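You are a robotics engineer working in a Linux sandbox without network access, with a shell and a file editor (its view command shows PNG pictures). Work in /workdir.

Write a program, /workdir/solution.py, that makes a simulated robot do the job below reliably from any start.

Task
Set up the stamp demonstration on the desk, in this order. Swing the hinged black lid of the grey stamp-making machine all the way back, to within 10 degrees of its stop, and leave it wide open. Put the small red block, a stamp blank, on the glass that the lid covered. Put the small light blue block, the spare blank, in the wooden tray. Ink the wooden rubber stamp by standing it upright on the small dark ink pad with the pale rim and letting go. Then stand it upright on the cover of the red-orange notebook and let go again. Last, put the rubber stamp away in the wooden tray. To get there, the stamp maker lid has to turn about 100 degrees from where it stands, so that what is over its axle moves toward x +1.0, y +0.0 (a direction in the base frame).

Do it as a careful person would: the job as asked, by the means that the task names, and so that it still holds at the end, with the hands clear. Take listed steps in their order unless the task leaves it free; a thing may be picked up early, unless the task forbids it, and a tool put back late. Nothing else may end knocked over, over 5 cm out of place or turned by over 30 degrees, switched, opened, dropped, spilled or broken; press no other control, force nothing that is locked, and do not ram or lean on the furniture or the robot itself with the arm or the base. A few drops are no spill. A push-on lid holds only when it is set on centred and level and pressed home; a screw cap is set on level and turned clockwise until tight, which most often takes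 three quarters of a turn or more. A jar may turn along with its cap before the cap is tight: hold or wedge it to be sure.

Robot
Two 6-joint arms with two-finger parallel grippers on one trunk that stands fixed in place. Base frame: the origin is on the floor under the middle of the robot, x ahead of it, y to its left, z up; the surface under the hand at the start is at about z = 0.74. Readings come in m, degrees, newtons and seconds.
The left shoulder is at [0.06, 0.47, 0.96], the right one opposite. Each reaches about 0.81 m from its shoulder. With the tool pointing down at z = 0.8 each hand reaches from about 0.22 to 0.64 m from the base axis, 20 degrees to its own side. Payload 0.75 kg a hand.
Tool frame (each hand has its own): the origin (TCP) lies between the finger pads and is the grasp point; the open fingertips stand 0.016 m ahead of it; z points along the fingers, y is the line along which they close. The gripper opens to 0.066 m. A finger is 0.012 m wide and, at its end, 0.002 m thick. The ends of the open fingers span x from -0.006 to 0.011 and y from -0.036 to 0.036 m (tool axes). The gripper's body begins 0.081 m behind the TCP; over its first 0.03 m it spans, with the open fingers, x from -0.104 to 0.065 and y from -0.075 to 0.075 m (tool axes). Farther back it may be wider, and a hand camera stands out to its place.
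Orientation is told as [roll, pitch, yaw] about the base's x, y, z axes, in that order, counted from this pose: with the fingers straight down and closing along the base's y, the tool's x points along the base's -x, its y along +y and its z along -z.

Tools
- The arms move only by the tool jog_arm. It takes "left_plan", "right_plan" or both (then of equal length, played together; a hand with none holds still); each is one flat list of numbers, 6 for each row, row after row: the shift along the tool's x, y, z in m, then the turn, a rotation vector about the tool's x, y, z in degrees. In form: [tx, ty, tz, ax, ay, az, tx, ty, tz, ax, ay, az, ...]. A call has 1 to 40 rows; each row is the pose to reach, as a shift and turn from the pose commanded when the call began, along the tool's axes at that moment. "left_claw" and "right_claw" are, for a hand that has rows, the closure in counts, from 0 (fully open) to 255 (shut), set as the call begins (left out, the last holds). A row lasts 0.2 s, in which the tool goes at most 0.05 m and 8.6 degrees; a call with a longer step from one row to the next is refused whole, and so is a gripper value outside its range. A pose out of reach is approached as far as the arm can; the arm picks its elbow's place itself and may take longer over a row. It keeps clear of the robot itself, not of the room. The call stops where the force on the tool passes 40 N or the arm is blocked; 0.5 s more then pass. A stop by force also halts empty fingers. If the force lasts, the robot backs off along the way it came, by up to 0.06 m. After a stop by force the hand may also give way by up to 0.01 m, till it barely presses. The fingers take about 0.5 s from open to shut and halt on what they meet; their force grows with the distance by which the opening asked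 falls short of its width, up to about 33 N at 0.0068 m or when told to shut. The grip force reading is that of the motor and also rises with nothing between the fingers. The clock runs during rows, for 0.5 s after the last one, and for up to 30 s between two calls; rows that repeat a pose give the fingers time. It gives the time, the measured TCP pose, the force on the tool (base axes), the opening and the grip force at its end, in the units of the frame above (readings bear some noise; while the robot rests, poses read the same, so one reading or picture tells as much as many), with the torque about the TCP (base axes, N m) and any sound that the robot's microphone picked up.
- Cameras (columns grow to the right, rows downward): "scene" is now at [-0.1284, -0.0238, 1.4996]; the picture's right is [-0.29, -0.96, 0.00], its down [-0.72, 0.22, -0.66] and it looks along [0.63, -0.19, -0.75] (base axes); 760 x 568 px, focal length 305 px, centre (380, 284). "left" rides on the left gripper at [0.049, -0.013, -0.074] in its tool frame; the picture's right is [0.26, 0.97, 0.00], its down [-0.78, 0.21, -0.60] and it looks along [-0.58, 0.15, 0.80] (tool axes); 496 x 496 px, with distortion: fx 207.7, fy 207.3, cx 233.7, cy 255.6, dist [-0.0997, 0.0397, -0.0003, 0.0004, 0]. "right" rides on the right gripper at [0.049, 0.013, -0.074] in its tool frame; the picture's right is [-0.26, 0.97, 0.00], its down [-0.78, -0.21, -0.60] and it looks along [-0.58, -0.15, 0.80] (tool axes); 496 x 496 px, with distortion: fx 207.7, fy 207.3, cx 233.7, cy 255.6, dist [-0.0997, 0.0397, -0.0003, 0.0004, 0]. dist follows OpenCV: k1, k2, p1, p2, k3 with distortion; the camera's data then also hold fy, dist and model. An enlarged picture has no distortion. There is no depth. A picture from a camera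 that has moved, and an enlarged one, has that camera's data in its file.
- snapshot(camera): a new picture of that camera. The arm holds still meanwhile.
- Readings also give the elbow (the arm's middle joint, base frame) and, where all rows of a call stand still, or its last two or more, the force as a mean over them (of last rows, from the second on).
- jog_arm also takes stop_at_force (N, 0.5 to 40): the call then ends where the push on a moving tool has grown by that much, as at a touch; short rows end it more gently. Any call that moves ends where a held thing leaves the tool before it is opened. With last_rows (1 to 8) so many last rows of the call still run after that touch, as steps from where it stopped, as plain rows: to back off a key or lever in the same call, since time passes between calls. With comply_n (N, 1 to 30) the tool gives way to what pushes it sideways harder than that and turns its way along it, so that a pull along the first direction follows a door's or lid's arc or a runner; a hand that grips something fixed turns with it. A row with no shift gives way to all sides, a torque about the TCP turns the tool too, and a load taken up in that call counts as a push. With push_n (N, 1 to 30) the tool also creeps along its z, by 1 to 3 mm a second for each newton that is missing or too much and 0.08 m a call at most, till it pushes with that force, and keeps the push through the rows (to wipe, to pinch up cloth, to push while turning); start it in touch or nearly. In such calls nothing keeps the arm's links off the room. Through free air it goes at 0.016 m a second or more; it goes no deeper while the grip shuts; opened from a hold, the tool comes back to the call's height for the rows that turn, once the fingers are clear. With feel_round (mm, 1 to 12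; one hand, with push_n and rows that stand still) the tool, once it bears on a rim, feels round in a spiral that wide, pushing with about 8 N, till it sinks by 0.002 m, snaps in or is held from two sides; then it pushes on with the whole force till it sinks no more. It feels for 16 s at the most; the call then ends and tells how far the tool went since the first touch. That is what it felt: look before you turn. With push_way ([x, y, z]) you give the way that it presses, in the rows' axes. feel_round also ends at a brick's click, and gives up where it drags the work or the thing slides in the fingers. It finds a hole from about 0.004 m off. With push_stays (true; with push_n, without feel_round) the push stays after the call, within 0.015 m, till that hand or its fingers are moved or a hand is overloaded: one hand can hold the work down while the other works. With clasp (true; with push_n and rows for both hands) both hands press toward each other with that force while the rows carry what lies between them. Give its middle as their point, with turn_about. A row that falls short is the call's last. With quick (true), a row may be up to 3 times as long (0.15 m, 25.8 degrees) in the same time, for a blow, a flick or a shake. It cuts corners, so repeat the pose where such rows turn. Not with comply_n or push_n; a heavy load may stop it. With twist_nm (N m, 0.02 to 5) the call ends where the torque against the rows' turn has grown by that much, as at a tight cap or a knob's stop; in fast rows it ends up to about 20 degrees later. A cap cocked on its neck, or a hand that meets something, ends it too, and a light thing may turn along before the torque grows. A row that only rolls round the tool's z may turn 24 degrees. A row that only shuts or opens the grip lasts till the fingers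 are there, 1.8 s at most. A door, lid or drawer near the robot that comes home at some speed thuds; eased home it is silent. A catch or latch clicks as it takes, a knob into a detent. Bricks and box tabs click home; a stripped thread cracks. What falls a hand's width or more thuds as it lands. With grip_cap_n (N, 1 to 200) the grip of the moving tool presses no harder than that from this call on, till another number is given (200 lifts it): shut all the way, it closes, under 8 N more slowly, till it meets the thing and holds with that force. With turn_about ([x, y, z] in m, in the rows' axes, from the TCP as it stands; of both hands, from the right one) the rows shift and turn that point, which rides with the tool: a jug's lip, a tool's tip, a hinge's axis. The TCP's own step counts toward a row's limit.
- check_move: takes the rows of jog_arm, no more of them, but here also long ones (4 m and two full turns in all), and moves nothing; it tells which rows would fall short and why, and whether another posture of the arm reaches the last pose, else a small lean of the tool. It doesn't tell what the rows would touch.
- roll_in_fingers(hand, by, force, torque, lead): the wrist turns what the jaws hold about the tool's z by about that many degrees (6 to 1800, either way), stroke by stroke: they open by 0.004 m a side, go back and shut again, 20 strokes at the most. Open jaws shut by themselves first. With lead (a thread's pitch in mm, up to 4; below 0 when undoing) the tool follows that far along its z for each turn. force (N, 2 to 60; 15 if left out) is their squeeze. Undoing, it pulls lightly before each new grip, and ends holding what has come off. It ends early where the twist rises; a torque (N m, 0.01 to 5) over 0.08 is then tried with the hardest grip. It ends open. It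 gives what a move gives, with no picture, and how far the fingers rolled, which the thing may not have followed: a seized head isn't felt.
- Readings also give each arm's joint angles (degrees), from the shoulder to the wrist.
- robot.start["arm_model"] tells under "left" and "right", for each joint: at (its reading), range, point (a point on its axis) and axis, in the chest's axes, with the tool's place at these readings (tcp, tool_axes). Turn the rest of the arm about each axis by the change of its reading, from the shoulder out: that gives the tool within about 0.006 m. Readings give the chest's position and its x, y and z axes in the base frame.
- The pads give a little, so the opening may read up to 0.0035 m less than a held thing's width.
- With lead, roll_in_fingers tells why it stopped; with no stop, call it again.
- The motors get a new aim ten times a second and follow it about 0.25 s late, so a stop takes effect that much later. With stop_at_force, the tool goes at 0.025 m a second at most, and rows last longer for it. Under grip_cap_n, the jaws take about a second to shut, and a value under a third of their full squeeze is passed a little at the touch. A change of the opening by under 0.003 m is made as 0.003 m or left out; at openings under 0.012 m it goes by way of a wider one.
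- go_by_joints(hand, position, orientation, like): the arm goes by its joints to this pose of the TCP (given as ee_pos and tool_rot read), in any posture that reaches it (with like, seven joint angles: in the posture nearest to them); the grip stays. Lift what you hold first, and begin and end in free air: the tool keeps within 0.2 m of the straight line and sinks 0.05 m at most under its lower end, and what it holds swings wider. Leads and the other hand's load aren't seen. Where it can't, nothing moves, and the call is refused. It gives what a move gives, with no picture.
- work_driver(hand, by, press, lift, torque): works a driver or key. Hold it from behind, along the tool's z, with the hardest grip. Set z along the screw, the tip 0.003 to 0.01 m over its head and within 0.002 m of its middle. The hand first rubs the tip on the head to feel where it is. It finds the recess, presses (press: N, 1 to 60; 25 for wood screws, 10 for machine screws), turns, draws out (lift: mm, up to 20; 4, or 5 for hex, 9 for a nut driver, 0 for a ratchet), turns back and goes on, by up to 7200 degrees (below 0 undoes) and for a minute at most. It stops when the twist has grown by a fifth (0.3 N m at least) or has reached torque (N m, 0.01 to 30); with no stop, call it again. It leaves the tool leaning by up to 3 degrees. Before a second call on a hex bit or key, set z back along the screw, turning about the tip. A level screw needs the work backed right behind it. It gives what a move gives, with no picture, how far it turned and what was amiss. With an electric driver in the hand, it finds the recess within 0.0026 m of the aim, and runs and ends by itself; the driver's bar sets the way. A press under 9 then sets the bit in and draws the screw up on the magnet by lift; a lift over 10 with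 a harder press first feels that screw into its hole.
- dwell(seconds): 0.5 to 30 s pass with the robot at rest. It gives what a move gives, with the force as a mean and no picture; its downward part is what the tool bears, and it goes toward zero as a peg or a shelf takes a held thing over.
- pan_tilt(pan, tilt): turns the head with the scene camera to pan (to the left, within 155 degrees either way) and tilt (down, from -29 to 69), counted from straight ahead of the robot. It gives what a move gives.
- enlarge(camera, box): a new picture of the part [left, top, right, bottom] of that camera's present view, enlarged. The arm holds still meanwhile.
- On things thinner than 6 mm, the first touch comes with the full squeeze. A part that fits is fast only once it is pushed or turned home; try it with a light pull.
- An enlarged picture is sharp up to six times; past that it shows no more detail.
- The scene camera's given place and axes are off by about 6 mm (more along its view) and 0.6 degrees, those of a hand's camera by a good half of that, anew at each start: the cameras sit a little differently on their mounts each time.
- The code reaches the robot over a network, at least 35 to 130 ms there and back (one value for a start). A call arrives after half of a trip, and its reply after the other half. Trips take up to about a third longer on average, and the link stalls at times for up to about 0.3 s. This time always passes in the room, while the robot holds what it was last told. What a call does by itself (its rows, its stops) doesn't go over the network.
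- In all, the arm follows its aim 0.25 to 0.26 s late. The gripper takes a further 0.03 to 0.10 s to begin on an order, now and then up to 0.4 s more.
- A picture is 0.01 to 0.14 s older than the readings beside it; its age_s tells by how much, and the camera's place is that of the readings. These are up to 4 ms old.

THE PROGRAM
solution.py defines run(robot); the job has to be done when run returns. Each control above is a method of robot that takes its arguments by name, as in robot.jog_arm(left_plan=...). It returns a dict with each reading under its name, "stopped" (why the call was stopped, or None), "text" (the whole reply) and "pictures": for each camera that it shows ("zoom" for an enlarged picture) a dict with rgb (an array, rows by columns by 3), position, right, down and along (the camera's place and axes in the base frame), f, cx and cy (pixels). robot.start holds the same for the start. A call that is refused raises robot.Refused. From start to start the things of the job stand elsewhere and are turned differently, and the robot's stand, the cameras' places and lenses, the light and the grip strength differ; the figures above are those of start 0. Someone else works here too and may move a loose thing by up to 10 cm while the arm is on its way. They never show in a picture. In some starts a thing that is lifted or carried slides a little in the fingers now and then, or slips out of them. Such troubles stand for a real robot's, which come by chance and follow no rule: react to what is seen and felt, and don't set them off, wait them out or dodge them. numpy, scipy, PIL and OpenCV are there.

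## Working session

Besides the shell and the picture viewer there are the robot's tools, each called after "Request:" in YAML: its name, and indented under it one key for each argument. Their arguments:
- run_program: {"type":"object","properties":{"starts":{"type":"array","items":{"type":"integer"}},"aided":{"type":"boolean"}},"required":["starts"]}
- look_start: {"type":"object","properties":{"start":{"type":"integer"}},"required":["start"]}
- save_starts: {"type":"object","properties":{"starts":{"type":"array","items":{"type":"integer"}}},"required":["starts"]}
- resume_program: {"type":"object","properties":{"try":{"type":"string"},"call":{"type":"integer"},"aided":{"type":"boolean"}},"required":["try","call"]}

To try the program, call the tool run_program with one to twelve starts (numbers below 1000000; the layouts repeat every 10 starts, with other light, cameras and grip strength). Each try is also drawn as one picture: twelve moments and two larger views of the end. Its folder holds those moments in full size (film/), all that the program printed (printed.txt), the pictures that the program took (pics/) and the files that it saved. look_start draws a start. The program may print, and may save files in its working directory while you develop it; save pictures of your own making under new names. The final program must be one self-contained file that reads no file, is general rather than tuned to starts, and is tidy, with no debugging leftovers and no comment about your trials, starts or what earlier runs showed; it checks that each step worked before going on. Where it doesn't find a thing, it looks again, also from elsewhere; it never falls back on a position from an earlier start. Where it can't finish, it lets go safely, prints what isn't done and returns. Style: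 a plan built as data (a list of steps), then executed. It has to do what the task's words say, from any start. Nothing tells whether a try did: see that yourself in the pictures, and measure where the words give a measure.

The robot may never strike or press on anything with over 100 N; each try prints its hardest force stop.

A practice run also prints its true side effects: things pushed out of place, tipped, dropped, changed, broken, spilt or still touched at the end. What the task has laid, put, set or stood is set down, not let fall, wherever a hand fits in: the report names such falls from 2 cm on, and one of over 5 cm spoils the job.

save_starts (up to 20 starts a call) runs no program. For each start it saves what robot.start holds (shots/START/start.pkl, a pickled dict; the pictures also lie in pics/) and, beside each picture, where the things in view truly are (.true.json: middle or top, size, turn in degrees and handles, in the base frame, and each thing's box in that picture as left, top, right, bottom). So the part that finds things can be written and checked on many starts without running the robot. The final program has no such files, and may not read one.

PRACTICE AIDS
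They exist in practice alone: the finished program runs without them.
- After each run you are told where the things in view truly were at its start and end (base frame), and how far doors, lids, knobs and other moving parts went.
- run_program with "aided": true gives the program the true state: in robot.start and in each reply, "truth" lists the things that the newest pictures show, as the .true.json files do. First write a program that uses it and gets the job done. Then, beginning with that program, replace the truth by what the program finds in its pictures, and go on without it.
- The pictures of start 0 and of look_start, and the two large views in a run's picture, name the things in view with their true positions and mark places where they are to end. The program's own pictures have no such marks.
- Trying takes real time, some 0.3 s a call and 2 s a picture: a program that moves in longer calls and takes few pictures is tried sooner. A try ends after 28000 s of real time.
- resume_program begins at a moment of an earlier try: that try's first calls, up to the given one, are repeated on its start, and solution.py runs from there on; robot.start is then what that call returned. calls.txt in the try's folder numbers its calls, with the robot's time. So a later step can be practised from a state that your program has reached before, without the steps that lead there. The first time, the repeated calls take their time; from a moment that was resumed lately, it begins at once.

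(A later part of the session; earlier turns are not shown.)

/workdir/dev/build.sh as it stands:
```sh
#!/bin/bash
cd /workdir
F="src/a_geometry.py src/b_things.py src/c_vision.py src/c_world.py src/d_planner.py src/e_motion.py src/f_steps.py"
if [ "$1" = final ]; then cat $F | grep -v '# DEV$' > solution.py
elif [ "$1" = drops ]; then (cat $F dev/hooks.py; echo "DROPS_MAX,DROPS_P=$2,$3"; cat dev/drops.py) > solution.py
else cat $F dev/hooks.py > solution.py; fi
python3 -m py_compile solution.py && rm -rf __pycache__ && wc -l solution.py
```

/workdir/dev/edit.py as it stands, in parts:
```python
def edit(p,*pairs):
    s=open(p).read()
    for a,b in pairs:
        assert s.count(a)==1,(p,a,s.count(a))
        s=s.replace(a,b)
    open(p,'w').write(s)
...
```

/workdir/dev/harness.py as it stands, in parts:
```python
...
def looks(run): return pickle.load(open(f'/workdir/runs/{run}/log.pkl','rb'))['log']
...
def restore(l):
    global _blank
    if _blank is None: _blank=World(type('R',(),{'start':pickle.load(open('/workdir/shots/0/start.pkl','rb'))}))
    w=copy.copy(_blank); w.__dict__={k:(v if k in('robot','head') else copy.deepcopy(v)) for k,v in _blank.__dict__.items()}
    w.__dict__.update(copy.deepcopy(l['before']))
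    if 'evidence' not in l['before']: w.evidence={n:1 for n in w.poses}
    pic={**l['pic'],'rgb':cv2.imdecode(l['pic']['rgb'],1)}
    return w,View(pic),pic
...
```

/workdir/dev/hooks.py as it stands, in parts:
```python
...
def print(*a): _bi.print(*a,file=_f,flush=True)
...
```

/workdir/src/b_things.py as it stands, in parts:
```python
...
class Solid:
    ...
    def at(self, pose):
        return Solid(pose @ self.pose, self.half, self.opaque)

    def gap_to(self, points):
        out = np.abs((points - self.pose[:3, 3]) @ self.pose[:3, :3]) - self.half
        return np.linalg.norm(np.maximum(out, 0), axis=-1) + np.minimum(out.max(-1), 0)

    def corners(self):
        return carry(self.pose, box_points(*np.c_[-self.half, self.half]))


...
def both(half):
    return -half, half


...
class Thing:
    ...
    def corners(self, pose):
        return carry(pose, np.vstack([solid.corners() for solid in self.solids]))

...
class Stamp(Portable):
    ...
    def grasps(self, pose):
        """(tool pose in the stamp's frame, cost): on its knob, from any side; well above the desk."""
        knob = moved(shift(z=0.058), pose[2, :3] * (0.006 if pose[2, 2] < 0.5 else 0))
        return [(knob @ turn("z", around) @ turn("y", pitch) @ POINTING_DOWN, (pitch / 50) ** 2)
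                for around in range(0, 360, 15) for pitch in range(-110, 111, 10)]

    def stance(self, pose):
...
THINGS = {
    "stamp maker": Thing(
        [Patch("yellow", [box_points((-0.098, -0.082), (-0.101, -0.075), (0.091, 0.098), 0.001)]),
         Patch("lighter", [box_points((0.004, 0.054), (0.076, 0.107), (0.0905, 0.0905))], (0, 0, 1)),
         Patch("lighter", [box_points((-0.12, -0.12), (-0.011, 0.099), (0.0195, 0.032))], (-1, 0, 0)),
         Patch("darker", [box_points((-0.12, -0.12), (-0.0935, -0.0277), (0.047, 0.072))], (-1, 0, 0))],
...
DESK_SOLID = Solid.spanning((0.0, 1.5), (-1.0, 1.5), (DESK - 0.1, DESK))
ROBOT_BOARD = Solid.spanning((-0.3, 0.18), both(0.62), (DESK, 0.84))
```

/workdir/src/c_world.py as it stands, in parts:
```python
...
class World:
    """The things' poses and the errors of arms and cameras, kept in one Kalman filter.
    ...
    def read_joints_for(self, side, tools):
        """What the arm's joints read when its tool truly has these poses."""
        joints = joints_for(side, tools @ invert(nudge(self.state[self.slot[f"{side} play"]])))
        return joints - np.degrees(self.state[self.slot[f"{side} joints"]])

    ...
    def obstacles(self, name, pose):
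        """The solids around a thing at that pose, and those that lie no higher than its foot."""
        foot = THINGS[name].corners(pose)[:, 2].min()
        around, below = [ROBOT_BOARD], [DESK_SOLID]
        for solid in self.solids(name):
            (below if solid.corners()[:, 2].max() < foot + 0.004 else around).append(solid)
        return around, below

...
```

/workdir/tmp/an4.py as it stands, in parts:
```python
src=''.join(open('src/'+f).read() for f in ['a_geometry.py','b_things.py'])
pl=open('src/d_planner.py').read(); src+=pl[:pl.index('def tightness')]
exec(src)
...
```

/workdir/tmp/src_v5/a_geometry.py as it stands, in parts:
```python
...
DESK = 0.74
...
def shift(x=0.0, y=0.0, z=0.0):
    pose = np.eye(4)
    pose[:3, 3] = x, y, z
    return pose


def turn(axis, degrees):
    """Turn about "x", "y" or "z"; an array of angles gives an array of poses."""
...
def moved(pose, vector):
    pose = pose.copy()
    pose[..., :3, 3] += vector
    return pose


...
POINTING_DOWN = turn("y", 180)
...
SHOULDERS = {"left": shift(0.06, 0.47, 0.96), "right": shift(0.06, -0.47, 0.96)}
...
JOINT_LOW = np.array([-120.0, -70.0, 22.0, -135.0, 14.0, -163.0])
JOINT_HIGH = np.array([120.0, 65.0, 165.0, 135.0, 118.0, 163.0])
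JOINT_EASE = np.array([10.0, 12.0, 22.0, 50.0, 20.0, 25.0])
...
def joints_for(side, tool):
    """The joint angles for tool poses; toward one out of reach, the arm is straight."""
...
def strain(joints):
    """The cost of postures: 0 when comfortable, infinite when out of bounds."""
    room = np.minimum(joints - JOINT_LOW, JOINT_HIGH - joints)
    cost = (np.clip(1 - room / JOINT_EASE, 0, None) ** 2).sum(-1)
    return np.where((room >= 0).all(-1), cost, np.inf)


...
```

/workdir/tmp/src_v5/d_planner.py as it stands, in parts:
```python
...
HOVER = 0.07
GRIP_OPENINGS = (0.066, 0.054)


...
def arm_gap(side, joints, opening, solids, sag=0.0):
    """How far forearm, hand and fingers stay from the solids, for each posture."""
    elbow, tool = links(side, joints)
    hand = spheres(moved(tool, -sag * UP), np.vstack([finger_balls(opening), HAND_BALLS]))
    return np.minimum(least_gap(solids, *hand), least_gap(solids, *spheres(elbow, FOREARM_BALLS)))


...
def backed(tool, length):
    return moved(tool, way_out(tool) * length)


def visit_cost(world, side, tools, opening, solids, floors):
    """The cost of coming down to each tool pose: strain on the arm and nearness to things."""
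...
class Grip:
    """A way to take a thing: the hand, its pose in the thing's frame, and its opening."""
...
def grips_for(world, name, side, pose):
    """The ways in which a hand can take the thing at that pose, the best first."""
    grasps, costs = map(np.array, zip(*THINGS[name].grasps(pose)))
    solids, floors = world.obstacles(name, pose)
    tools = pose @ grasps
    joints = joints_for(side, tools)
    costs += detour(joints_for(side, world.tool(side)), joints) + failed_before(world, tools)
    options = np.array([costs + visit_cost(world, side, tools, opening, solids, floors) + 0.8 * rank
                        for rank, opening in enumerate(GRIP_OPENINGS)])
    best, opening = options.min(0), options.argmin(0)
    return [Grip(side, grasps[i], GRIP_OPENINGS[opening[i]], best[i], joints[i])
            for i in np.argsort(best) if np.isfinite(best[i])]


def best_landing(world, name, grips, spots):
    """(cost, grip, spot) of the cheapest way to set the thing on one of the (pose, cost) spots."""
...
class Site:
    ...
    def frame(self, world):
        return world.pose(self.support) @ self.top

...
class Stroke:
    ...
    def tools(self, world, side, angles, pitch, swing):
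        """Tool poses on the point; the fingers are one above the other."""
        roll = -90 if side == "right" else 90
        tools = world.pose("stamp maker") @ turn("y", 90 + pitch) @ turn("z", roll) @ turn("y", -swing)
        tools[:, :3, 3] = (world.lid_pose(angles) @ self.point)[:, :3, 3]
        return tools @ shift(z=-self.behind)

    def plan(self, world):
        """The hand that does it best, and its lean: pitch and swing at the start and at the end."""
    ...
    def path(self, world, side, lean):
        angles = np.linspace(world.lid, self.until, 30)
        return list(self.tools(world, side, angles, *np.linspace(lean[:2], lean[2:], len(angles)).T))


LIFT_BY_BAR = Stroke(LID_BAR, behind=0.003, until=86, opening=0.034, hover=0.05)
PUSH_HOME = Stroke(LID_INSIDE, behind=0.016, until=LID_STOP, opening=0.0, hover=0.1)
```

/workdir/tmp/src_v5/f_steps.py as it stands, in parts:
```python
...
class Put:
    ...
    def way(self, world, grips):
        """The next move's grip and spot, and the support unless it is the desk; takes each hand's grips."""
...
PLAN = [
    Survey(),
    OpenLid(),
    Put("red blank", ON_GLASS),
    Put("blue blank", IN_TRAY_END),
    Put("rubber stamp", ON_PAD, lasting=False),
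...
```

```bash
cd /workdir && cat > tmp/nogrip.py <<'EOF'
import sys; sys.path.insert(0,'/workdir/dev')
from harness import *
for run,name in (('029_start502','blue blank'),('029_start508','rubber stamp'),('028_start496','rubber stamp')):
    L=looks(run); l=L[-1]; w,v,pic=restore(l)
    pose=w.pose(name); print(run,np.round(pose,3))
    grasps,costs=map(np.array,zip(*THINGS[name].grasps(pose)))
    solids,floors=w.obstacles(name,pose); tools=pose@grasps
    for side in SHOULDERS:
      for op in (0.054,0.046):
        stages=np.stack([backed(tools,b) for b in (0,HOVER/3,HOVER)])
        j=joints_for(side,stages); st=strain(j).max(0); free=np.isfinite(st)
        if not free.any(): print(side,'no reach'); continue
        around=arm_gap(side,j[:,free],op,solids).min(0); below=arm_gap(side,j[0,free],op,floors)
        own=arm_gap(side,w.read_joints_for(side,tools[free]),op,[ROBOT_BOARD])
        sl=np.min([around+0.003,below+0.004,own+0.001],0)
        print(side,op,'reachable',free.sum())
        for i in np.argsort(-sl)[:3]:
            print('   ',np.round(1000*np.array([around[i],below[i],own[i]])),'strain',round(st[free][i],1),'z',np.round(tools[free][i][:3,2],2),'y',np.round(tools[free][i][:3,1],2))
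EOF
python3 tmp/nogrip.py; python3 dev/show.py 3 029_start502:70 029_start508:92 028_start496:111; cat src/a_geometry.py | sed -n 60,200p
```

```text
029_start502 [[-0.011 -0.038  0.999  0.507]
 [ 1.    -0.001  0.011 -0.08 ]
 [ 0.001  0.999  0.038  0.849]
 [ 0.     0.     0.     1.   ]]
left 0.054 reachable 28
    [ -6.   0. 194.] strain 0.7 z [ 0.23 -0.68 -0.69] y [-0.89  0.15 -0.44]
    [ -6.   0. 200.] strain 0.2 z [ 0.35 -0.64 -0.69] y [-0.9  -0.01 -0.44]
    [ -6.   1. 205.] strain 0.3 z [ 0.29 -0.76 -0.58] y [-0.9  -0.01 -0.44]
left 0.046 reachable 28
    [ -3.   3. 206.] strain 0.8 z [ 0.42 -0.7  -0.57] y [-0.88 -0.17 -0.44]
    [ -3.   1. 180.] strain 1.2 z [ 0.39 -0.5  -0.78] y [-0.9  -0.01 -0.44]
    [ -3.   7. 200.] strain 0.3 z [ 0.25 -0.74 -0.63] y [-0.97 -0.18 -0.18]
right 0.054 reachable 196
    [ -6.  -1. 257.] strain 0.0 z [ 0.34  0.41 -0.85] y [0.88 0.17 0.44]
    [ -6.  -1. 262.] strain 0.0 z [ 0.28  0.56 -0.78] y [0.88 0.17 0.44]
    [ -6.   0. 268.] strain 0.0 z [ 0.21  0.69 -0.69] y [0.88 0.17 0.44]
right 0.046 reachable 196
    [ -2.   1. 257.] strain 0.0 z [ 0.34  0.41 -0.85] y [0.88 0.17 0.44]
    [ -3.   0. 252.] strain 0.0 z [ 0.4   0.25 -0.88] y [0.88 0.17 0.44]
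    [ -3.   1. 254.] strain 0.3 z [ 0.38  0.5  -0.78] y [0.9  0.01 0.44]
029_start508 [[ 0.91  -0.009 -0.414  0.234]
 [-0.414 -0.043 -0.909 -0.01 ]
 [-0.009  0.999 -0.043  0.757]
 [ 0.     0.     0.     1.   ]]
left 0.054 reachable 52
    [-8. -4. -5.] strain 0.0 z [-0.35 -0.17 -0.92] y [ 0.88 -0.39 -0.27]
    [-8. -3. -4.] strain 0.0 z [-0.35 -0.17 -0.92] y [-0.88  0.39  0.27]
    [-11.  -4.  -7.] strain 0.3 z [-0.3  -0.01 -0.96] y [ 0.88 -0.39 -0.27]
left 0.046 reachable 52
    [-4. -3. -1.] strain 0.0 z [-0.35 -0.17 -0.92] y [ 0.88 -0.39 -0.27]
    [-4. -2. -1.] strain 0.0 z [-0.35 -0.17 -0.92] y [-0.88  0.39  0.27]
    [-7. -3. -4.] strain 0.3 z [-0.3  -0.01 -0.96] y [ 0.88 -0.39 -0.27]
right 0.054 reachable 164
    [-6. -9. -5.] strain 0.0 z [-0.56 -0.08 -0.82] y [-0.79  0.34  0.51]
    [-6. -9.  1.] strain 0.0 z [-0.37  0.4  -0.84] y [ 0.79 -0.34 -0.51]
    [-4. -9.  2.] strain 0.1 z [-0.45  0.24 -0.86] y [ 0.79 -0.34 -0.51]
right 0.046 reachable 164
    [-3. -7. -2.] strain 0.0 z [-0.56 -0.08 -0.82] y [-0.79  0.34  0.51]
    [-3. -7.  3.] strain 0.0 z [-0.37  0.4  -0.84] y [ 0.79 -0.34 -0.51]
    [-1. -7.  5.] strain 0.1 z [-0.45  0.24 -0.86] y [ 0.79 -0.34 -0.51]
028_start496 [[ 0.998  0.009 -0.064  0.627]
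 [-0.063 -0.059 -0.996  0.083]
 [-0.013  0.998 -0.059  0.756]
 [ 0.     0.     0.     1.   ]]
left no reach
left no reach
right no reach
right no reach
    return points @ np.swapaxes(pose[..., :3, :3], -1, -2) + pose[..., None, :3, 3]


def moved(pose, vector):
    pose = pose.copy()
    pose[..., :3, 3] += vector
    return pose


def distance(a, b):
    return float(np.linalg.norm(a[:3, 3] - b[:3, 3]))


def unit(vector):
    return vector / np.linalg.norm(vector, axis=-1, keepdims=True)


def line(start, end, pace, swing=6.0):
    """Poses along the straight way to end, at most pace and swing apart."""
    step = step_between(start, end)
    count = max(np.linalg.norm(step[:3]) / pace, np.degrees(np.linalg.norm(step[3:])) / swing)
    count = max(1, int(np.ceil(count)))
    return [start @ nudge(step * i / count) for i in range(1, count + 1)]


POINTING_DOWN = turn("y", 180)


# ----------------------------------------------------------------------------- the robot's build

SHOULDERS = {"left": shift(0.06, 0.47, 0.96), "right": shift(0.06, -0.47, 0.96)}
OTHER = {"left": "right", "right": "left"}
UPPER_ARM, FOREARM, HAND_LENGTH, ELBOW_KINK = 0.3059, 0.3, 0.1998, 11.31
FULL_GAP = 0.066

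# The joints stay within these bounds, which keep the elbow bent and the wrist off its
# singular line, and cost more the nearer they come to them.
JOINT_LOW = np.array([-120.0, -70.0, 22.0, -135.0, 14.0, -163.0])
JOINT_HIGH = np.array([120.0, 65.0, 165.0, 135.0, 118.0, 163.0])
JOINT_EASE = np.array([10.0, 12.0, 22.0, 50.0, 20.0, 25.0])


def links(side, joints):
    """The poses of the elbow and of the tool."""
    q = np.moveaxis(np.asarray(joints, float), -1, 0)
    upper = SHOULDERS[side] @ turn("z", q[0]) @ turn("y", q[1] + ELBOW_KINK)
    elbow = upper @ shift(z=UPPER_ARM) @ turn("y", q[2] - ELBOW_KINK - 90)
    wrist = elbow @ shift(FOREARM) @ turn("x", q[3]) @ turn("y", q[4]) @ turn("x", q[5])
    return elbow, wrist @ turn("y", 90) @ shift(z=HAND_LENGTH)


def joints_for(side, tool):
    """The joint angles for tool poses; toward one out of reach, the arm is straight."""
    reach = tool[..., :3, 3] - HAND_LENGTH * tool[..., :3, 2] - SHOULDERS[side][:3, 3]
    far = np.linalg.norm(reach, axis=-1)
    rise = np.arccos(np.clip((UPPER_ARM**2 + far**2 - FOREARM**2) / (2 * UPPER_ARM * far), -1, 1))
    bend = np.arccos(np.clip((far**2 - UPPER_ARM**2 - FOREARM**2) / (2 * UPPER_ARM * FOREARM), -1, 1))
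    waist = np.degrees(np.arctan2(reach[..., 1], reach[..., 0]))
    shoulder = 90 - ELBOW_KINK - np.degrees(np.arcsin(reach[..., 2] / far) + rise)
    elbow = ELBOW_KINK + np.degrees(bend)
    w = turn("y", 90 - shoulder - elbow) @ turn("z", -waist) @ tool @ turn("y", -90)
    wrist = np.degrees([np.arctan2(w[..., 1, 0], -w[..., 2, 0]),
                        np.arccos(np.clip(w[..., 0, 0], -1, 1)),
                        np.arctan2(w[..., 0, 1], w[..., 0, 2])])
    return np.stack([waist, shoulder, elbow, *wrist], -1)


def strain(joints):
    """The cost of postures: 0 when comfortable, infinite when out of bounds."""
    room = np.minimum(joints - JOINT_LOW, JOINT_HIGH - joints)
    cost = (np.clip(1 - room / JOINT_EASE, 0, None) ** 2).sum(-1)
    return np.where((room >= 0).all(-1), cost, np.inf)


def finger_balls(gap):
    """Balls (x, y, z, radius) that fill the two fingers, in the tool frame."""
    rows = [(0.0025, 0.004, 0.012, 0.004), (0.001, 0.007, 0.002, 0.005), (0, 0.010, -0.009, 0.007),
            (0, 0.013, -0.023, 0.010), (0, 0.015, -0.042, 0.013), (0, 0.013, -0.064, 0.014)]
    return np.array([(middle + i * half, j * (gap / 2 + radius - 0.001), z, radius)
                     for middle, half, z, radius in rows for i in (-1, 1) for j in (-1, 1)])


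HAND_BALLS = np.array(
    [(x, y, -0.096, 0.017) for x in (-0.016, 0.016) for y in (-0.061, -0.037, -0.012, 0.012, 0.037, 0.061)]
    + [(0.049, y, -0.076, 0.017) for y in (-0.013, 0.013)]
    + [(-0.088, 0, -0.122, 0.032), (-0.045, 0, -0.125, 0.028), (0, 0, -0.135, 0.032),
       (0, 0, -0.17, 0.036), (0, 0, -0.2, 0.036)])
FOREARM_BALLS = np.array([(x, 0, 0, 0.04) for x in np.linspace(0.05, 0.26, 5)])
```

View /workdir/tmp/a.png

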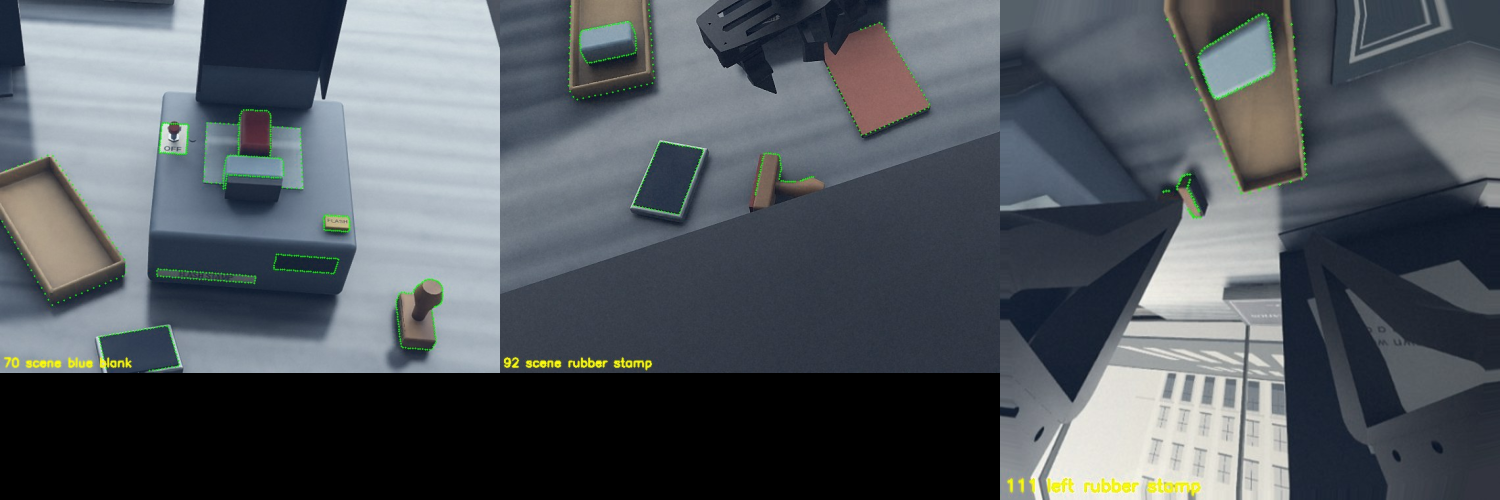

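```bash
cd /workdir && ls dev; cat dev/fake.py; cat src/e_motion.py
```

```text
aided_world.py
base0.py
blue1.py
bluecrops.py
bluestat.py
bluetest.py
bt.sh
build.sh
cal1.py
col.py
col2.py
collect.py
cover.py
downs.py
drops.py
edit.py
exp1.py
exp2.py
fake.py
fric.py
harness.py
heldstat.py
hooks.py
intray_collect.py
kin0.py
meas.py
mkset.py
other_collect.py
padstat.py
plot_tops.py
recall.py
recall2.py
replay.py
routes.py
sheet.py
show.py
startvis.py
t.py
trackcmp.py
vis0.py
import pickle, json, sys, time; sys.path.insert(0,'/workdir/dev')
exec(''.join(open('/workdir/src/'+f).read() for f in ('a_geometry.py','b_things.py','c_vision.py','c_world.py','d_planner.py','e_motion.py','f_steps.py')).replace('print("   way','(lambda *a:0)("'))
def truths(s):
    T=json.load(open(f'/workdir/shots/{s%10}/pics/000_scene.true.json'))['things']; out={}
    N={'finished work tray':'tray','rubber stamp':'rubber stamp','ink pad':'ink pad','pocket notebook':'notebook'}
    for t in T:
        n=N.get(t['name'])
        if 'blank' in t['name']: n='blue blank' if 'red blank' in out else 'red blank'
        if t['name']=='stamp maker lid': out['stamp maker']=shift(t['pivot'][0]-0.093,t['pivot'][1],DESK)
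        if n: out[n]=shift(*t['centre'][:2],DESK)@turn('z',t['yaw'])
    return out
if __name__=='__main__':
 for s in map(int,sys.argv[1:]):
  st=pickle.load(open(f'/workdir/shots/{s}/start.pkl','rb'))
  w=World(type('R',(),{'start':st})); w.poses=truths(s); print('==',s,{k[:4]:np.round(v[:2,3],2).tolist() for k,v in w.poses.items()})
  if len(w.poses)<7: print('missing'); continue
  for k,l in ((LIFT_BY_BAR,0),(PUSH_HOME,70),(PUSH_HOME,85)):
    t0=time.time(); w.lid=l; side,lean=k.plan(w); T=np.array(k.path(w,side,lean)); print('  lid',side,lean,np.round(joints_for(side,T[[0,-1]])).tolist(),'%.1fs'%(time.time()-t0))
  w.lid=100
  for step in PLAN[2:]:
    name=step.name
    for hop in range(3):
        t0=time.time()
        grips=[grips_for(w,name,s,w.pose(name)) for s in SHOULDERS]
        try: grip,spot,*sup=step.way(w,grips)
        except Trouble as e: print('  TROUBLE',e); break
        T=w.pose(name)@grip.grasp; T2=spot@grip.grasp
        c=best_landing(w,name,[grip],[(spot,0)])[0]
        print('  ',name[:6],grip.side,sup or 'RELAY','grip',round(grip.cost,1),'land',round(c-grip.cost,1),grip.opening,'tilt',round(np.degrees(np.arccos(-T[2,2]))),'lean',round(np.degrees(np.arcsin(T[2,1]))),np.round(spot[:2,3],2),'%.1fs'%(time.time()-t0))
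        w.poses[name]=spot
        if sup: break


# ----------------------------------------------------------------------------- moving

# When a joint turns back, its aim has to cross this band before friction lets it follow.
FRICTION_BAND = np.array([0.3, 1.8, 0.5, 0.3, 0.45, 0.5])


class Arm:
    """One arm.  It takes true tool poses and leads the joints' aims by what they lag."""

    def __init__(self, robot, world, side):
        self.robot, self.world, self.side = robot, world, side
        self.commanded = world.read_tool(side)
        self.heading = np.zeros(6)

    @property
    def tool(self):
        return self.world.tool(self.side)

    @property
    def gap(self):
        return self.world.readings[f"{self.side}_finger_gap"]

    def play(self, rows, **options):
        """Command these poses, a row each; False if the arm was stopped or fell short."""
        for first in range(0, len(rows), 40):
            part = rows[first:first + 40]
            steps = np.array([step_between(self.commanded, pose) for pose in part])
            plan = np.c_[steps[:, :3], np.degrees(steps[:, 3:])].ravel().tolist()
            lead = invert(self.world.read_tool(self.side)) @ self.commanded
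            reply = self.robot.jog_arm(**{f"{self.side}_plan": plan}, **options)
            self.world.readings, self.commanded = reply, part[-1]
            self.trace(reply, part)  # DEV
            fell_short = "out of reach" in reply["text"]
            if reply["stopped"]:
                self.commanded, self.heading = self.world.read_tool(self.side), np.zeros(6)
            elif fell_short:
                self.commanded = self.world.read_tool(self.side) @ lead
            held = self.world.held_by(self.side)
            if held and self.gap < 0.008:
                self.world.lose(held)
                raise Trouble(f"the {held} slipped out of the fingers")
            if reply["stopped"] or fell_short:
                return False
        return True

    def aims(self, path):
        """The poses to command so that the joints go along a path of readings."""
        now, aim = joints_for(self.side, np.array([self.world.read_tool(self.side), self.commanded]))
        bias, aims = aim - now - self.heading * FRICTION_BAND / 2, []
        for step, joints in zip(np.diff(np.vstack([now, path]), axis=0), path):
            self.heading = np.clip(self.heading + step / 0.2, -1, 1)
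            bias = bias * np.exp(-np.abs(step).max() / 40)
            aims.append(joints + bias + self.heading * FRICTION_BAND / 2)
        aims = np.array(aims)
        aims[:, 2] = np.maximum(aims[:, 2], ELBOW_KINK + 3)
        return list(links(self.side, aims)[1])

    def follow(self, tools, pace=0.012):
        """Go through the true tool poses, with rows at most pace apart."""
        rows, last = [], self.commanded
        aims = self.aims(self.world.read_joints_for(self.side, np.array(tools)))
        for aim, beyond in zip(aims, aims[1:] + [None]):
            if beyond is None or len(line(last, beyond, pace)) > 1:
                rows += line(last, aim, pace)
                last = aim
        return self.play(rows + [last])

    def travel(self, goal, pace=0.035):
        """Go round whatever is in the way to a tool pose in free air."""
        held = self.world.held_by(self.side)
        load = None
        if held:
            balls = THINGS[held].balls
            load = np.c_[carry(self.world.poses[held], balls[:, :3]), balls[:, 3]]
        solids = [DESK_SOLID, ROBOT_BOARD] + self.world.solids(held)
        start, end = joints_for(self.side, np.array([self.tool, goal]))
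        path = route(self.side, start, end, self.gap, solids, load)
        if not self.follow(links(self.side, path)[1], pace):
            raise Trouble(f"the {self.side} arm was stopped on its way")

    def reach(self, goal, tries=1):
        """Go straight to a near tool pose, and again for what the soft joints leave."""
        for _ in range(1 + tries):
            if distance(self.tool, goal) > 0.0025 and not self.follow(line(self.tool, goal, 0.003)):
                return False
        return distance(self.tool, goal) < 0.012

    def slide(self, vector):
        """Go straight by that much, or as far as the arm reaches."""
        tools = np.array(line(self.tool, moved(self.tool, vector), 0.003))
        within = np.logical_and.accumulate(joints_for(self.side, tools)[:, 2] > ELBOW_KINK + 7)
        if within.any():
            self.follow(tools[within])

    def touch_down(self, level):
        """Lower the hand, to about that level, until what it holds stops it or gives in the fingers."""
        stalls, gap = 0, self.gap
        for _ in range(7):
            before = self.tool[2, 3]
            self.slide(-0.004 * UP)
            after = self.tool[2, 3]
            print("      down", round((before - after) * 1000, 1), "left", round((after - level) * 1000, 1))  # DEV
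            stalls = stalls + 1 if before - after < 0.0016 else 0
            enough = level + (0.002 * stalls if stalls else -0.003)
            if stalls == 3 or after < enough or self.gap < gap - 0.0003:
                return

    def open_to(self, opening, rows=2, **options):
        claw = int(round(255 * np.clip(1 - opening / FULL_GAP, 0, 1)))
        self.play([self.commanded] * rows, **{f"{self.side}_claw": claw}, **options)

    def park(self):
        """Wait high up and to the side, out of the other arm's way and the head's view."""
        rest = moved(SHOULDERS[self.side], (0.26, 0, 0.14)) @ POINTING_DOWN
        if distance(self.tool, rest) > 0.1:
            self.travel(rest)
```

```bash
cd /workdir && nproc && cat > dev/randlay.py <<'EOF'
import sys; sys.path.insert(0,'/workdir/dev')
from fake import *
import multiprocessing as mp
R={'red blank':((-.14,.08),(-.34,-.15)),'blue blank':((-.09,.2),(-.34,-.15)),'tray':((-.07,.05),(.2,.33)),'rubber stamp':((-.22,-.11),(-.33,-.18)),'ink pad':((-.35,-.18),(.07,.32)),'notebook':((-.31,-.21),(-.15,0))}
def layout(seed):
    g=np.random.default_rng(seed); m=np.array([g.choice([.52,.57]),g.choice([-.13,-.08])])
    P={'stamp maker':shift(*m,DESK)}
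    for n,r in R.items():
        for _ in range(500):
            p=shift(*(m+[g.uniform(*r[0]),g.uniform(*r[1])]),DESK)@turn('z',g.uniform(0,360))
            c=THINGS[n].corners(p); pts=np.vstack([c[:,None]*t+c[None]*(1-t) for t in np.linspace(0,1,9)]).reshape(-1,3); pts[:,2]=DESK+0.004
            if pts[:,0].min()>0.185 and all(s.at(P[k]).gap_to(pts).min()>0.02 for k in P for s in THINGS[k].solids): break
        P[n]=p
    return P
st=pickle.load(open('/workdir/shots/0/start.pkl','rb'))
def one(seed):
    w=World(type('R',(),{'start':st})); w.poses=layout(seed); out=[]; worst=0
    try:
        for k,l in ((LIFT_BY_BAR,0),(PUSH_HOME,80)): w.lid=l; k.plan(w)
    except Trouble as e: return seed,np.inf,[str(e)]
    w.lid=100
    for step in PLAN[2:]:
        name=step.name
        for hop in range(4):
            grips=[grips_for(w,name,s,w.pose(name)) for s in SHOULDERS]
            try: grip,spot,*sup=step.way(w,grips)
            except Trouble as e: return seed,np.inf,out+[f'{e} at {np.round(w.pose(name)[:2,3],2)} yaw {np.degrees(np.arctan2(w.pose(name)[1,0],w.pose(name)[0,0])):.0f} site {np.round(step.site.frame(w)[:2,3],2)} grips {[len(g) for g in grips]}']
            c=best_landing(w,name,[grip],[(spot,0)])[0]; worst=max(worst,c)
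            if c>12: out.append(f"{name[:4]} {grip.side[0]} {sup or 'RELAY'} g{grip.cost:.0f} l{c-grip.cost:.0f} {np.round(w.pose(name)[:2,3],2)}->{np.round(spot[:2,3],2)}")
            w.poses[name]=spot
            if sup: break
        else: return seed,np.inf,out+['endless relay '+step.title]
    return seed,worst,out
if __name__=='__main__':
    res=mp.Pool(int(sys.argv[3])).map(one,range(int(sys.argv[1]),int(sys.argv[2])),1)
    W=np.array([r[1] for r in res]); print('inf',np.isinf(W).sum(),'>20',(W>20).sum(),'>12',(W>12).sum(),'>8',(W>8).sum(),'of',len(W))
    for r in res:
        if r[1]>12: print(r[0],round(r[1],1),r[2])
EOF
export OMP_NUM_THREADS=1 OPENBLAS_NUM_THREADS=1; time timeout 570 python3 dev/randlay.py 0 60 $(nproc)
```

```text
2
inf 2 >20 2 >12 2 >8 5 of 60
20 inf ['no arm can take the blue blank there at [ 0.77 -0.34] yaw 162 site [0.51 0.13] grips [0, 0]']
50 inf ['no arm can take the blue blank there at [ 0.77 -0.34] yaw 118 site [0.52 0.13] grips [0, 0]']
real	3m44.913s
user	3m41.749s
sys	0m2.155s
```

```bash
cd /workdir && cat > tmp/reach.py <<'EOF'
import sys; sys.path.insert(0,'/workdir/dev')
from randlay import *
w=World(type('R',(),{'start':st})); w.poses={'stamp maker':shift(.57,-.08,DESK)}; w.lid=100
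for name in ('blue blank','rubber stamp'):
  print(name)
  for far in (0.62,0.64,0.66,0.68,0.70,0.72,0.74,0.76):
    row=[]
    for yaw in range(0,180,15):
        p=shift(0.06+far*np.cos(0.17),-0.47+far*np.sin(0.17),DESK)@turn('z',yaw+10)
        g=grips_for(w,name,'right',p); row.append(f'{g[0].cost:5.1f}' if g else '    -')
    print(far,*row)
EOF
python3 tmp/reach.py; grep -h "blue blank: true" runs/*/log.txt | sed -E 's/.*true \[([^,]+), ([^,]+), ([^]]+)\].*/\1 \2 \3/' | awk '$3<0.762 && $2<-0.15 {printf "%.2f\n", sqrt(($1-0.06)^2+($2+0.47)^2)}' | sort | uniq -c | tail -8
```

```text
blue blank
0.62   0.3   0.3   0.4   0.5   1.1   1.7   2.6   1.8   1.1   0.5   0.4   0.3
0.64   0.5   0.5   0.6   1.0   1.6   4.0   4.5   2.5   1.7   1.0   0.6   0.5
0.66   0.7   0.8   0.9   1.4   2.2   4.8   9.3   4.9   2.2   1.5   0.9   0.8
0.68   1.3   1.1   1.5   2.1   4.5   8.0     -   8.1   4.6   2.2   1.5   1.1
0.7   1.6   2.1   2.5   4.3     -     -     -     -     -   4.4   2.5   2.1
0.72     -     -     -     -     -     -     -     -     -     -     -     -
0.74     -     -     -     -     -     -     -     -     -     -     -     -
0.76     -     -     -     -     -     -     -     -     -     -     -     -
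rubber stamp
0.62   0.3   0.3   0.3   0.3   0.3   0.3   0.3   0.3   0.3   0.3   0.3   0.3
0.64   0.4   0.4   0.4   0.4   0.4   0.4   0.4   0.4   0.4   0.4   0.4   0.4
0.66   0.5   0.5   0.5   0.5   0.5   0.5   0.5   0.5   0.5   0.5   0.5   0.5
0.68   0.9   0.9   0.9   0.9   0.9   0.9   0.9   0.9   0.9   0.9   0.9   0.9
0.7   1.2   1.2   1.2   1.2   1.2   1.2   1.2   1.2   1.2   1.2   1.2   1.2
0.72   2.2   2.2   2.2   2.2   2.2   2.2   2.2   2.2   2.2   2.2   2.2   2.2
0.74     -     -     -     -     -     -     -     -     -     -     -     -
0.76     -     -     -     -     -     -     -     -     -     -     -     -
    255 0.60
      7 0.61
    150 0.62
     13 0.63
      7 0.64
    140 0.66
    111 0.67
      1 0.68
```

```bash
cd /workdir && cat > tmp/reach2.py <<'EOF'
import sys; sys.path.insert(0,'/workdir/dev')
from randlay import *
np.set_printoptions(suppress=True,linewidth=200)
for far in (0.70,0.72,0.74,0.76,0.78):
  for pitch in (30,40,50,60,70,80):
    T=shift(0.06+far,-0.47,0.765)@turn('y',-pitch)@POINTING_DOWN
    j=joints_for('right',np.array([backed(T,b) for b in (0,HOVER)]))
    print(far,pitch,np.round(j[:,1:5]).tolist(),np.round(strain(j),1),round(1000*arm_gap('right',j[0],0.066,[DESK_SOLID])))
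EOF
python3 tmp/reach2.py; python3 -c "
import pickle; s=pickle.load(open('/workdir/shots/0/start.pkl','rb')); print([j['range'] for j in s['arm_model']['right']['joints']] if 'joints' in s['arm_model']['right'] else s['arm_model']['right'])"
```

```text
0.7 30 [[73.0, 27.0, 0.0, 50.0], [61.0, 38.0, 0.0, 51.0]] [inf 0.5] 7
0.7 40 [[64.0, 49.0, 0.0, 27.0], [53.0, 58.0, 0.0, 29.0]] [1.  0.1] 8
0.7 50 [[61.0, 60.0, 0.0, 8.0], [49.0, 70.0, 0.0, 10.0]] [inf inf] 8
0.7 60 [[61.0, 67.0, 180.0, 8.0], [49.0, 78.0, 180.0, 7.0]] [inf inf] 4
0.7 70 [[63.0, 70.0, 180.0, 24.0], [50.0, 83.0, 180.0, 24.0]] [inf inf] -12
0.7 80 [[67.0, 70.0, 180.0, 37.0], [54.0, 85.0, 180.0, 39.0]] [inf inf] -27
0.72 30 [[81.0, 11.0, 0.0, 58.0], [74.0, 11.0, 0.0, 64.0]] [inf inf] 8
0.72 40 [[71.0, 35.0, 0.0, 34.0], [58.0, 47.0, 0.0, 34.0]] [inf 0.2] 8
0.72 50 [[66.0, 50.0, 0.0, 14.0], [54.0, 62.0, 0.0, 14.0]] [inf  1.] 8
0.72 60 [[65.0, 59.0, 180.0, 4.0], [52.0, 71.0, 180.0, 3.0]] [inf inf] 4
0.72 70 [[67.0, 62.0, 180.0, 19.0], [53.0, 77.0, 180.0, 20.0]] [inf inf] -12
0.72 80 [[71.0, 62.0, 180.0, 33.0], [56.0, 79.0, 180.0, 35.0]] [inf inf] -27
0.74 30 [[81.0, 11.0, 0.0, 58.0], [74.0, 11.0, 0.0, 64.0]] [inf inf] 9
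0.74 40 [[83.0, 11.0, 0.0, 46.0], [66.0, 32.0, 0.0, 42.0]] [inf inf] 8
0.74 50 [[72.0, 37.0, 0.0, 21.0], [58.0, 52.0, 0.0, 19.0]] [inf 0.7] 8
0.74 60 [[70.0, 48.0, 0.0, 2.0], [56.0, 63.0, 0.0, 1.0]] [inf inf] 4
0.74 70 [[71.0, 53.0, 180.0, 14.0], [57.0, 69.0, 180.0, 16.0]] [inf inf] -12
0.74 80 [[75.0, 53.0, 180.0, 27.0], [59.0, 72.0, 180.0, 31.0]] [inf inf] -27
0.76 30 [[81.0, 11.0, 0.0, 58.0], [75.0, 11.0, 0.0, 64.0]] [inf inf] 9
0.76 40 [[82.0, 11.0, 0.0, 46.0], [76.0, 11.0, 0.0, 52.0]] [inf inf] 9
0.76 50 [[85.0, 11.0, 0.0, 34.0], [65.0, 40.0, 0.0, 26.0]] [inf 1.1] 9
0.76 60 [[77.0, 33.0, 0.0, 10.0], [61.0, 54.0, 0.0, 6.0]] [inf inf] 4
0.76 70 [[77.0, 41.0, 180.0, 7.0], [61.0, 61.0, 180.0, 12.0]] [inf inf] -12
0.76 80 [[80.0, 41.0, 180.0, 21.0], [63.0, 64.0, 180.0, 27.0]] [inf inf] -27
0.78 30 [[81.0, 11.0, 0.0, 58.0], [75.0, 11.0, 0.0, 64.0]] [inf inf] 10
0.78 40 [[82.0, 11.0, 0.0, 46.0], [76.0, 11.0, 0.0, 52.0]] [inf inf] 11
0.78 50 [[85.0, 11.0, 0.0, 34.0], [79.0, 11.0, 0.0, 40.0]] [inf inf] 11
0.78 60 [[88.0, 11.0, 0.0, 21.0], [67.0, 42.0, 0.0, 12.0]] [inf inf] 5
0.78 70 [[89.0, 15.0, 0.0, 6.0], [65.0, 51.0, 180.0, 6.0]] [inf inf] -12
0.78 80 [[91.0, 18.0, 180.0, 9.0], [67.0, 55.0, 180.0, 22.0]] [inf inf] -27
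{'at': [37.14, -4.34, 0.0, 72.15, -0.03, 112.49, 36.97], 'range': [[-175.0, 175.0], [-104.0, 70.0], [0.0, 0.0], [2.0, 178.0], [-175.0, 175.0], [-105.0, 126.0], [-175.0, 175.0]], 'point': [[0.06, -0.47, -0.048], [0.06, -0.47, 0.0], [0.06, -0.47, 0.0], [0.0893, -0.4478, 0.3036], [0.2369, -0.336, 0.3792], [0.3107, -0.2801, 0.4169], [0.3103, -0.2805, 0.3122]], 'axis': [[0.0, 0.0, 1.0], [-0.6038, 0.7972, 0.0], [0.0, 0.0, 0.0], [-0.6038, 0.7972, 0.0], [0.7381, 0.559, 0.3777], [-0.6036, 0.7973, -0.0005], [-0.0039, -0.0036, -1.0]], 'slides': [False, False, False, False, False, False, False], 'tcp': [0.31, -0.2808, 0.2172], 'tool_axes': [[-1.0, -0.002, 0.0031], [-0.002, 1.0, -0.0036], [-0.0031, -0.0036, -1.0]]}
```

```bash
cd /workdir && cat >> tmp/reach.py <<'EOF'
JOINT_HIGH[1]=68; JOINT_EASE[1]=15
name='blue blank'
for far in (0.64,0.66,0.68,0.69,0.70,0.72,0.74):
    row=[]
    for yaw in range(0,180,15):
        p=shift(0.06+far*np.cos(0.17),-0.47+far*np.sin(0.17),DESK)@turn('z',yaw+10)
        g=grips_for(w,name,'right',p); row.append(f'{g[0].cost:5.1f}/{g[0].joints[1]:.0f}' if g else '       -')
    print(far,*row)
EOF
python3 tmp/reach.py | tail -7; python3 - <<'EOF'
import pickle,glob,numpy as np
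rows=[]
for f in sorted(glob.glob('/workdir/runs/02[6-9]_start*[29]/log.pkl'))[-8:]:
    M=pickle.load(open(f,'rb'))['moves']
    m=max(M,key=lambda m:m['q'][1]); print(f[14:26],np.round(m['q'],1),np.round(m['rows'][-1],1))
EOF
```

```text
0.64   0.5/54   0.5/55   0.5/58   0.8/63   1.4/63   2.1/65   4.2/64   2.2/65   1.4/63   0.8/62   0.5/58   0.5/55
0.66   0.6/59   0.6/60   0.8/59   1.2/61   1.9/63   4.4/66   7.8/66   4.5/66   2.0/63   1.3/65   0.8/59   0.6/60
0.68   1.0/64   1.0/60   1.2/64   1.8/67   3.9/65   7.3/67        -   7.4/67   4.0/65   1.9/66   1.2/64   1.0/60
0.69   1.2/62   1.1/63   1.5/64   2.1/65   4.3/68        -        -        -   4.3/68   2.2/67   1.5/65   1.1/63
0.7   1.3/64   1.4/66   1.8/67   3.2/67   6.8/67        -        -        -   6.8/67   3.3/66   1.8/67   1.3/66
0.72   2.9/67   2.2/68   3.7/67   7.2/67        -        -        -        -        -   7.3/67   3.9/67   2.2/68
0.74        -        -        -        -        -        -        -        -        -        -        -        -
026_start469 [11.9 59.9 54.6 33.7 48.6 95.7] [11.9 57.6 55.3 33.1 48.  95.8]
027_start472 [ 1.1 65.7 46.4 49.6 51.1 93. ] [ 1.  65.5 46.8 49.5 50.7 92.6]
027_start479 [ 5.6 64.8 48.  43.8 43.2 97.5] [ 5.5 65.  47.5 43.3 43.  97.4]
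027_start482 [ 1.3 65.5 45.7 48.8 51.5 94.5] [ 1.3 65.1 46.4 48.4 50.8 94.1]
028_start492 [ 1.2 65.5 46.6 49.1 50.4 92.9] [ 1.2 65.2 46.9 48.8 49.8 92.6]
028_start499 [ 5.6 64.2 49.1 44.9 43.  96.3] [ 5.5 64.2 49.1 44.4 42.6 96.2]
029_start502 [ 1.1 64.5 47.5 49.  50.5 92.6] [ 1.  64.1 48.  48.8 49.8 92.1]
029_start509 [ 5.6 63.6 49.8 44.1 43.1 97.2] [ 5.4 63.6 49.7 43.8 42.7 96.8]
```

```bash
cd /workdir && python3 - <<'EOF'
import sys; sys.path.insert(0,'dev')
from edit import *
edit('src/a_geometry.py',
('''    """The cost of postures: 0 when comfortable, infinite when out of bounds."""
    room = np.minimum(joints - JOINT_LOW, JOINT_HIGH - joints)
    cost = (np.clip(1 - room / JOINT_EASE, 0, None) ** 2).sum(-1)
    return np.where((room >= 0).all(-1), cost, np.inf)
''','''    """The cost of postures: 0 when comfortable, steep just out of bounds, and then infinite."""
    room = np.minimum(joints - JOINT_LOW, JOINT_HIGH - joints)
    cost = (np.clip(1 - room / JOINT_EASE, 0, None) ** 2 + 3 * np.clip(-room, 0, None)).sum(-1)
    return np.where((room >= -3).all(-1), cost, np.inf)
'''))
edit('src/d_planner.py',
('''GRIP_OPENINGS = (0.066, 0.054)
''','''GRIP_OPENINGS = {0.066: 0.0, 0.054: 0.8, 0.046: 6.0}  # and what each costs
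'''),
('''    options = np.array([costs + visit_cost(world, side, tools, opening, solids, floors) + 0.8 * rank
                        for rank, opening in enumerate(GRIP_OPENINGS)])
    best, opening = options.min(0), options.argmin(0)
    return [Grip(side, grasps[i], GRIP_OPENINGS[opening[i]], best[i], joints[i])
            for i in np.argsort(best) if np.isfinite(best[i])]
''','''    options = np.array([costs + visit_cost(world, side, tools, opening, solids, floors) + extra
                        for opening, extra in GRIP_OPENINGS.items()])
    best, openings = options.min(0), np.array(list(GRIP_OPENINGS))[options.argmin(0)]
    return [Grip(side, grasps[i], openings[i], best[i], joints[i]) for i in np.argsort(best) if np.isfinite(best[i])]
'''))
edit('src/b_things.py',
('''        """(tool pose in the stamp's frame, cost): on its knob, from any side; well above the desk."""
        knob = moved(shift(z=0.058), pose[2, :3] * (0.006 if pose[2, 2] < 0.5 else 0))
        return [(knob @ turn("z", around) @ turn("y", pitch) @ POINTING_DOWN, (pitch / 50) ** 2)
                for around in range(0, 360, 15) for pitch in range(-110, 111, 10)]
''','''        """(tool pose in the stamp's frame, cost): on its knob from any side, or on an end of its lying block."""
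        knob = moved(shift(z=0.058), pose[2, :3] * (0.006 if pose[2, 2] < 0.5 else 0))
        grasps = [(knob @ turn("z", around) @ turn("y", pitch) @ POINTING_DOWN, (pitch / 50) ** 2)
                  for around in range(0, 360, 15) for pitch in range(-110, 111, 10)]
        if abs(pose[2, 1]) > 0.9:
            block = shift(z=0.011) @ turn("x", -90 * np.sign(pose[2, 1]))
            grasps += [(block @ shift(end, 0, 0.007) @ turn("z", flip) @ turn("y", pitch) @ POINTING_DOWN,
                        5 + (pitch / 50) ** 2)
                       for end in both(0.022) for flip in (0, 180) for pitch in range(-50, 51, 10)]
        return grasps
'''))
EOF
cat > tmp/nogrip2.py <<'EOF'
import sys; sys.path.insert(0,'/workdir/dev')
from harness import *
for run,step in (('029_start502',3),('029_start508',4),('028_start496',6)):
    L=looks(run); l=L[-1]; w,v,pic=restore(l); step=PLAN[step]; name=step.name
    for hop in range(4):
        grips=[grips_for(w,name,s,w.pose(name)) for s in SHOULDERS]
        print(run,[len(g) for g in grips])
        try: grip,spot,*sup=step.way(w,grips)
        except Trouble as e: print('  TROUBLE',e); break
        T=w.pose(name)@grip.grasp
        print('  ',grip.side,sup or 'RELAY','grip',round(grip.cost,1),grip.opening,np.round(T[:3,3],3),np.round(T[:3,2],2),np.round(T[:3,1],2),np.round(grip.joints),np.round(spot[:3,3],2),'up',round(spot[2,2]))
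        w.poses[name]=spot
        if sup: break
EOF
python3 tmp/nogrip2.py; python3 tmp/reach.py | head -9; python3 dev/fake.py 0 1 2 3 4 5 6 7 8 9 > tmp/fake_new.txt; cp -r src tmp/src_new; cp tmp/src_v5/* src/; python3 dev/fake.py 0 1 2 3 4 5 6 7 8 9 > tmp/fake_old.txt; cp tmp/src_new/* src/; rm -r tmp/src_new; diff <(sed -E 's/ [0-9.]+s$//' tmp/fake_old.txt) <(sed -E 's/ [0-9.]+s$//' tmp/fake_new.txt)
```

```text
029_start502 [3, 6]
   left ['tray'] grip 35.7 0.046 [ 0.525 -0.08   0.857] [ 0.42 -0.7  -0.57] [-0.88 -0.17 -0.44] [ -47.   55.   56.  -36.   17. -106.] [0.55 0.15 0.76] up 0
029_start508 [9, 20]
   right RELAY grip 5.5 0.066 [ 0.249 -0.03   0.764] [-0.45  0.24 -0.86] [0.41 0.91 0.04] [55. 45. 86. 36. 59. 57.] [ 0.33 -0.34  0.76] up 0
029_start508 [0, 65]
   right RELAY grip 2.8 0.066 [ 0.299 -0.393  0.761] [ 0.27  0.47 -0.84] [ 0.87 -0.5  -0.  ] [ -5.  18. 155. 104.  31.  12.] [ 0.29 -0.05  0.74] up 1
029_start508 [145, 195]
   right ['ink pad'] grip 0.1 0.066 [ 0.285 -0.05   0.798] [-0.15 -0.09 -0.98] [-0.5   0.87  0.  ] [60. 42. 78.  5. 69. 27.] [0.28 0.08 0.75] up 1
028_start496 [4, 0]
   left RELAY grip 9.2 0.066 [0.604 0.073 0.763] [ 0.76 -0.01 -0.65] [0.06 1.   0.06] [-45.  64.  56.  60.  38. -82.] [0.3  0.07 0.76] up 0
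028_start496 [50, 16]
   left RELAY grip 4.3 0.066 [0.274 0.118 0.761] [ 0.03 -0.05 -1.  ] [0.87 0.5  0.  ] [-59.  31. 108.  -0.  38.   1.] [0.31 0.09 0.76] up 0
028_start496 [72, 0]
   left ['tray'] grip 1.4 0.066 [0.31  0.146 0.761] [ 0.   -0.68 -0.73] [-1.  0. -0.] [ -37.   31.  128. -102.   34.  -31.] [0.57 0.2  0.75] up 1
blue blank
0.62   0.3   0.3   0.4   0.5   1.1   1.7   2.6   1.8   1.1   0.5   0.4   0.3
0.64   0.5   0.5   0.6   1.0   1.6   2.6   4.5   2.5   1.7   1.0   0.6   0.5
0.66   0.7   0.8   0.9   1.4   2.2   4.8   9.3   4.9   2.2   1.5   0.9   0.8
0.68   1.3   1.1   1.5   2.1   4.5   8.0     -   8.1   4.5   2.2   1.5   1.1
0.7   1.6   2.1   2.5   4.3   9.9     -     -     -   9.4   4.4   2.5   2.1
0.72   7.4   7.2   9.7  13.6     -     -     -     -     -  13.2   9.8   7.1
0.74     -     -     -     -     -     -     -     -     -     -     -     -
0.76     -     -     -     -     -     -     -     -     -     -     -     -
```

```bash
cd /workdir && cat > dev/resume.py <<'EOF'

# ---- DEV: resume with a thing lying somewhere
_init=World.__init__
def _resumed(self,robot):
    pics={c:robot.snapshot(camera=c)['pictures'][c] for c in ('scene','left','right')}
    robot.start={**robot.dwell(seconds=0.5),'pictures':pics}
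    _init(self,robot); self.lost[PLAN[2].name]=np.array(RESUME_AT); self.lid=100.0
    self.set_down={'red blank','blue blank'}-{PLAN[2].name}
World.__init__=_resumed
PLAN[2:RESUME_STEP]=[]
EOF
cat > dev/build_resume.sh <<'EOF'
#!/bin/bash
cd /workdir; dev/build.sh; (echo "RESUME_STEP,RESUME_AT=$1,$2"; cat dev/resume.py) >> solution.py
EOF
chmod +x dev/build_resume.sh; dev/build_resume.sh 4 '(0.26,0.0,0.76)'; tail -3 runs/029_start508/calls.txt | cut -c1-150; tail -2 runs/029_start502/calls.txt | cut -c1-150;  tail -2 runs/028_start496/calls.txt | cut -c1-150
```

```text
1986 solution.py
193 317.3 s jog_arm
194 317.4 s snapshot
195 323.2 s jog_arm
144 278.8 s snapshot
145 284.2 s jog_arm
276 401.1 s snapshot
277 406.8 s jog_arm
```

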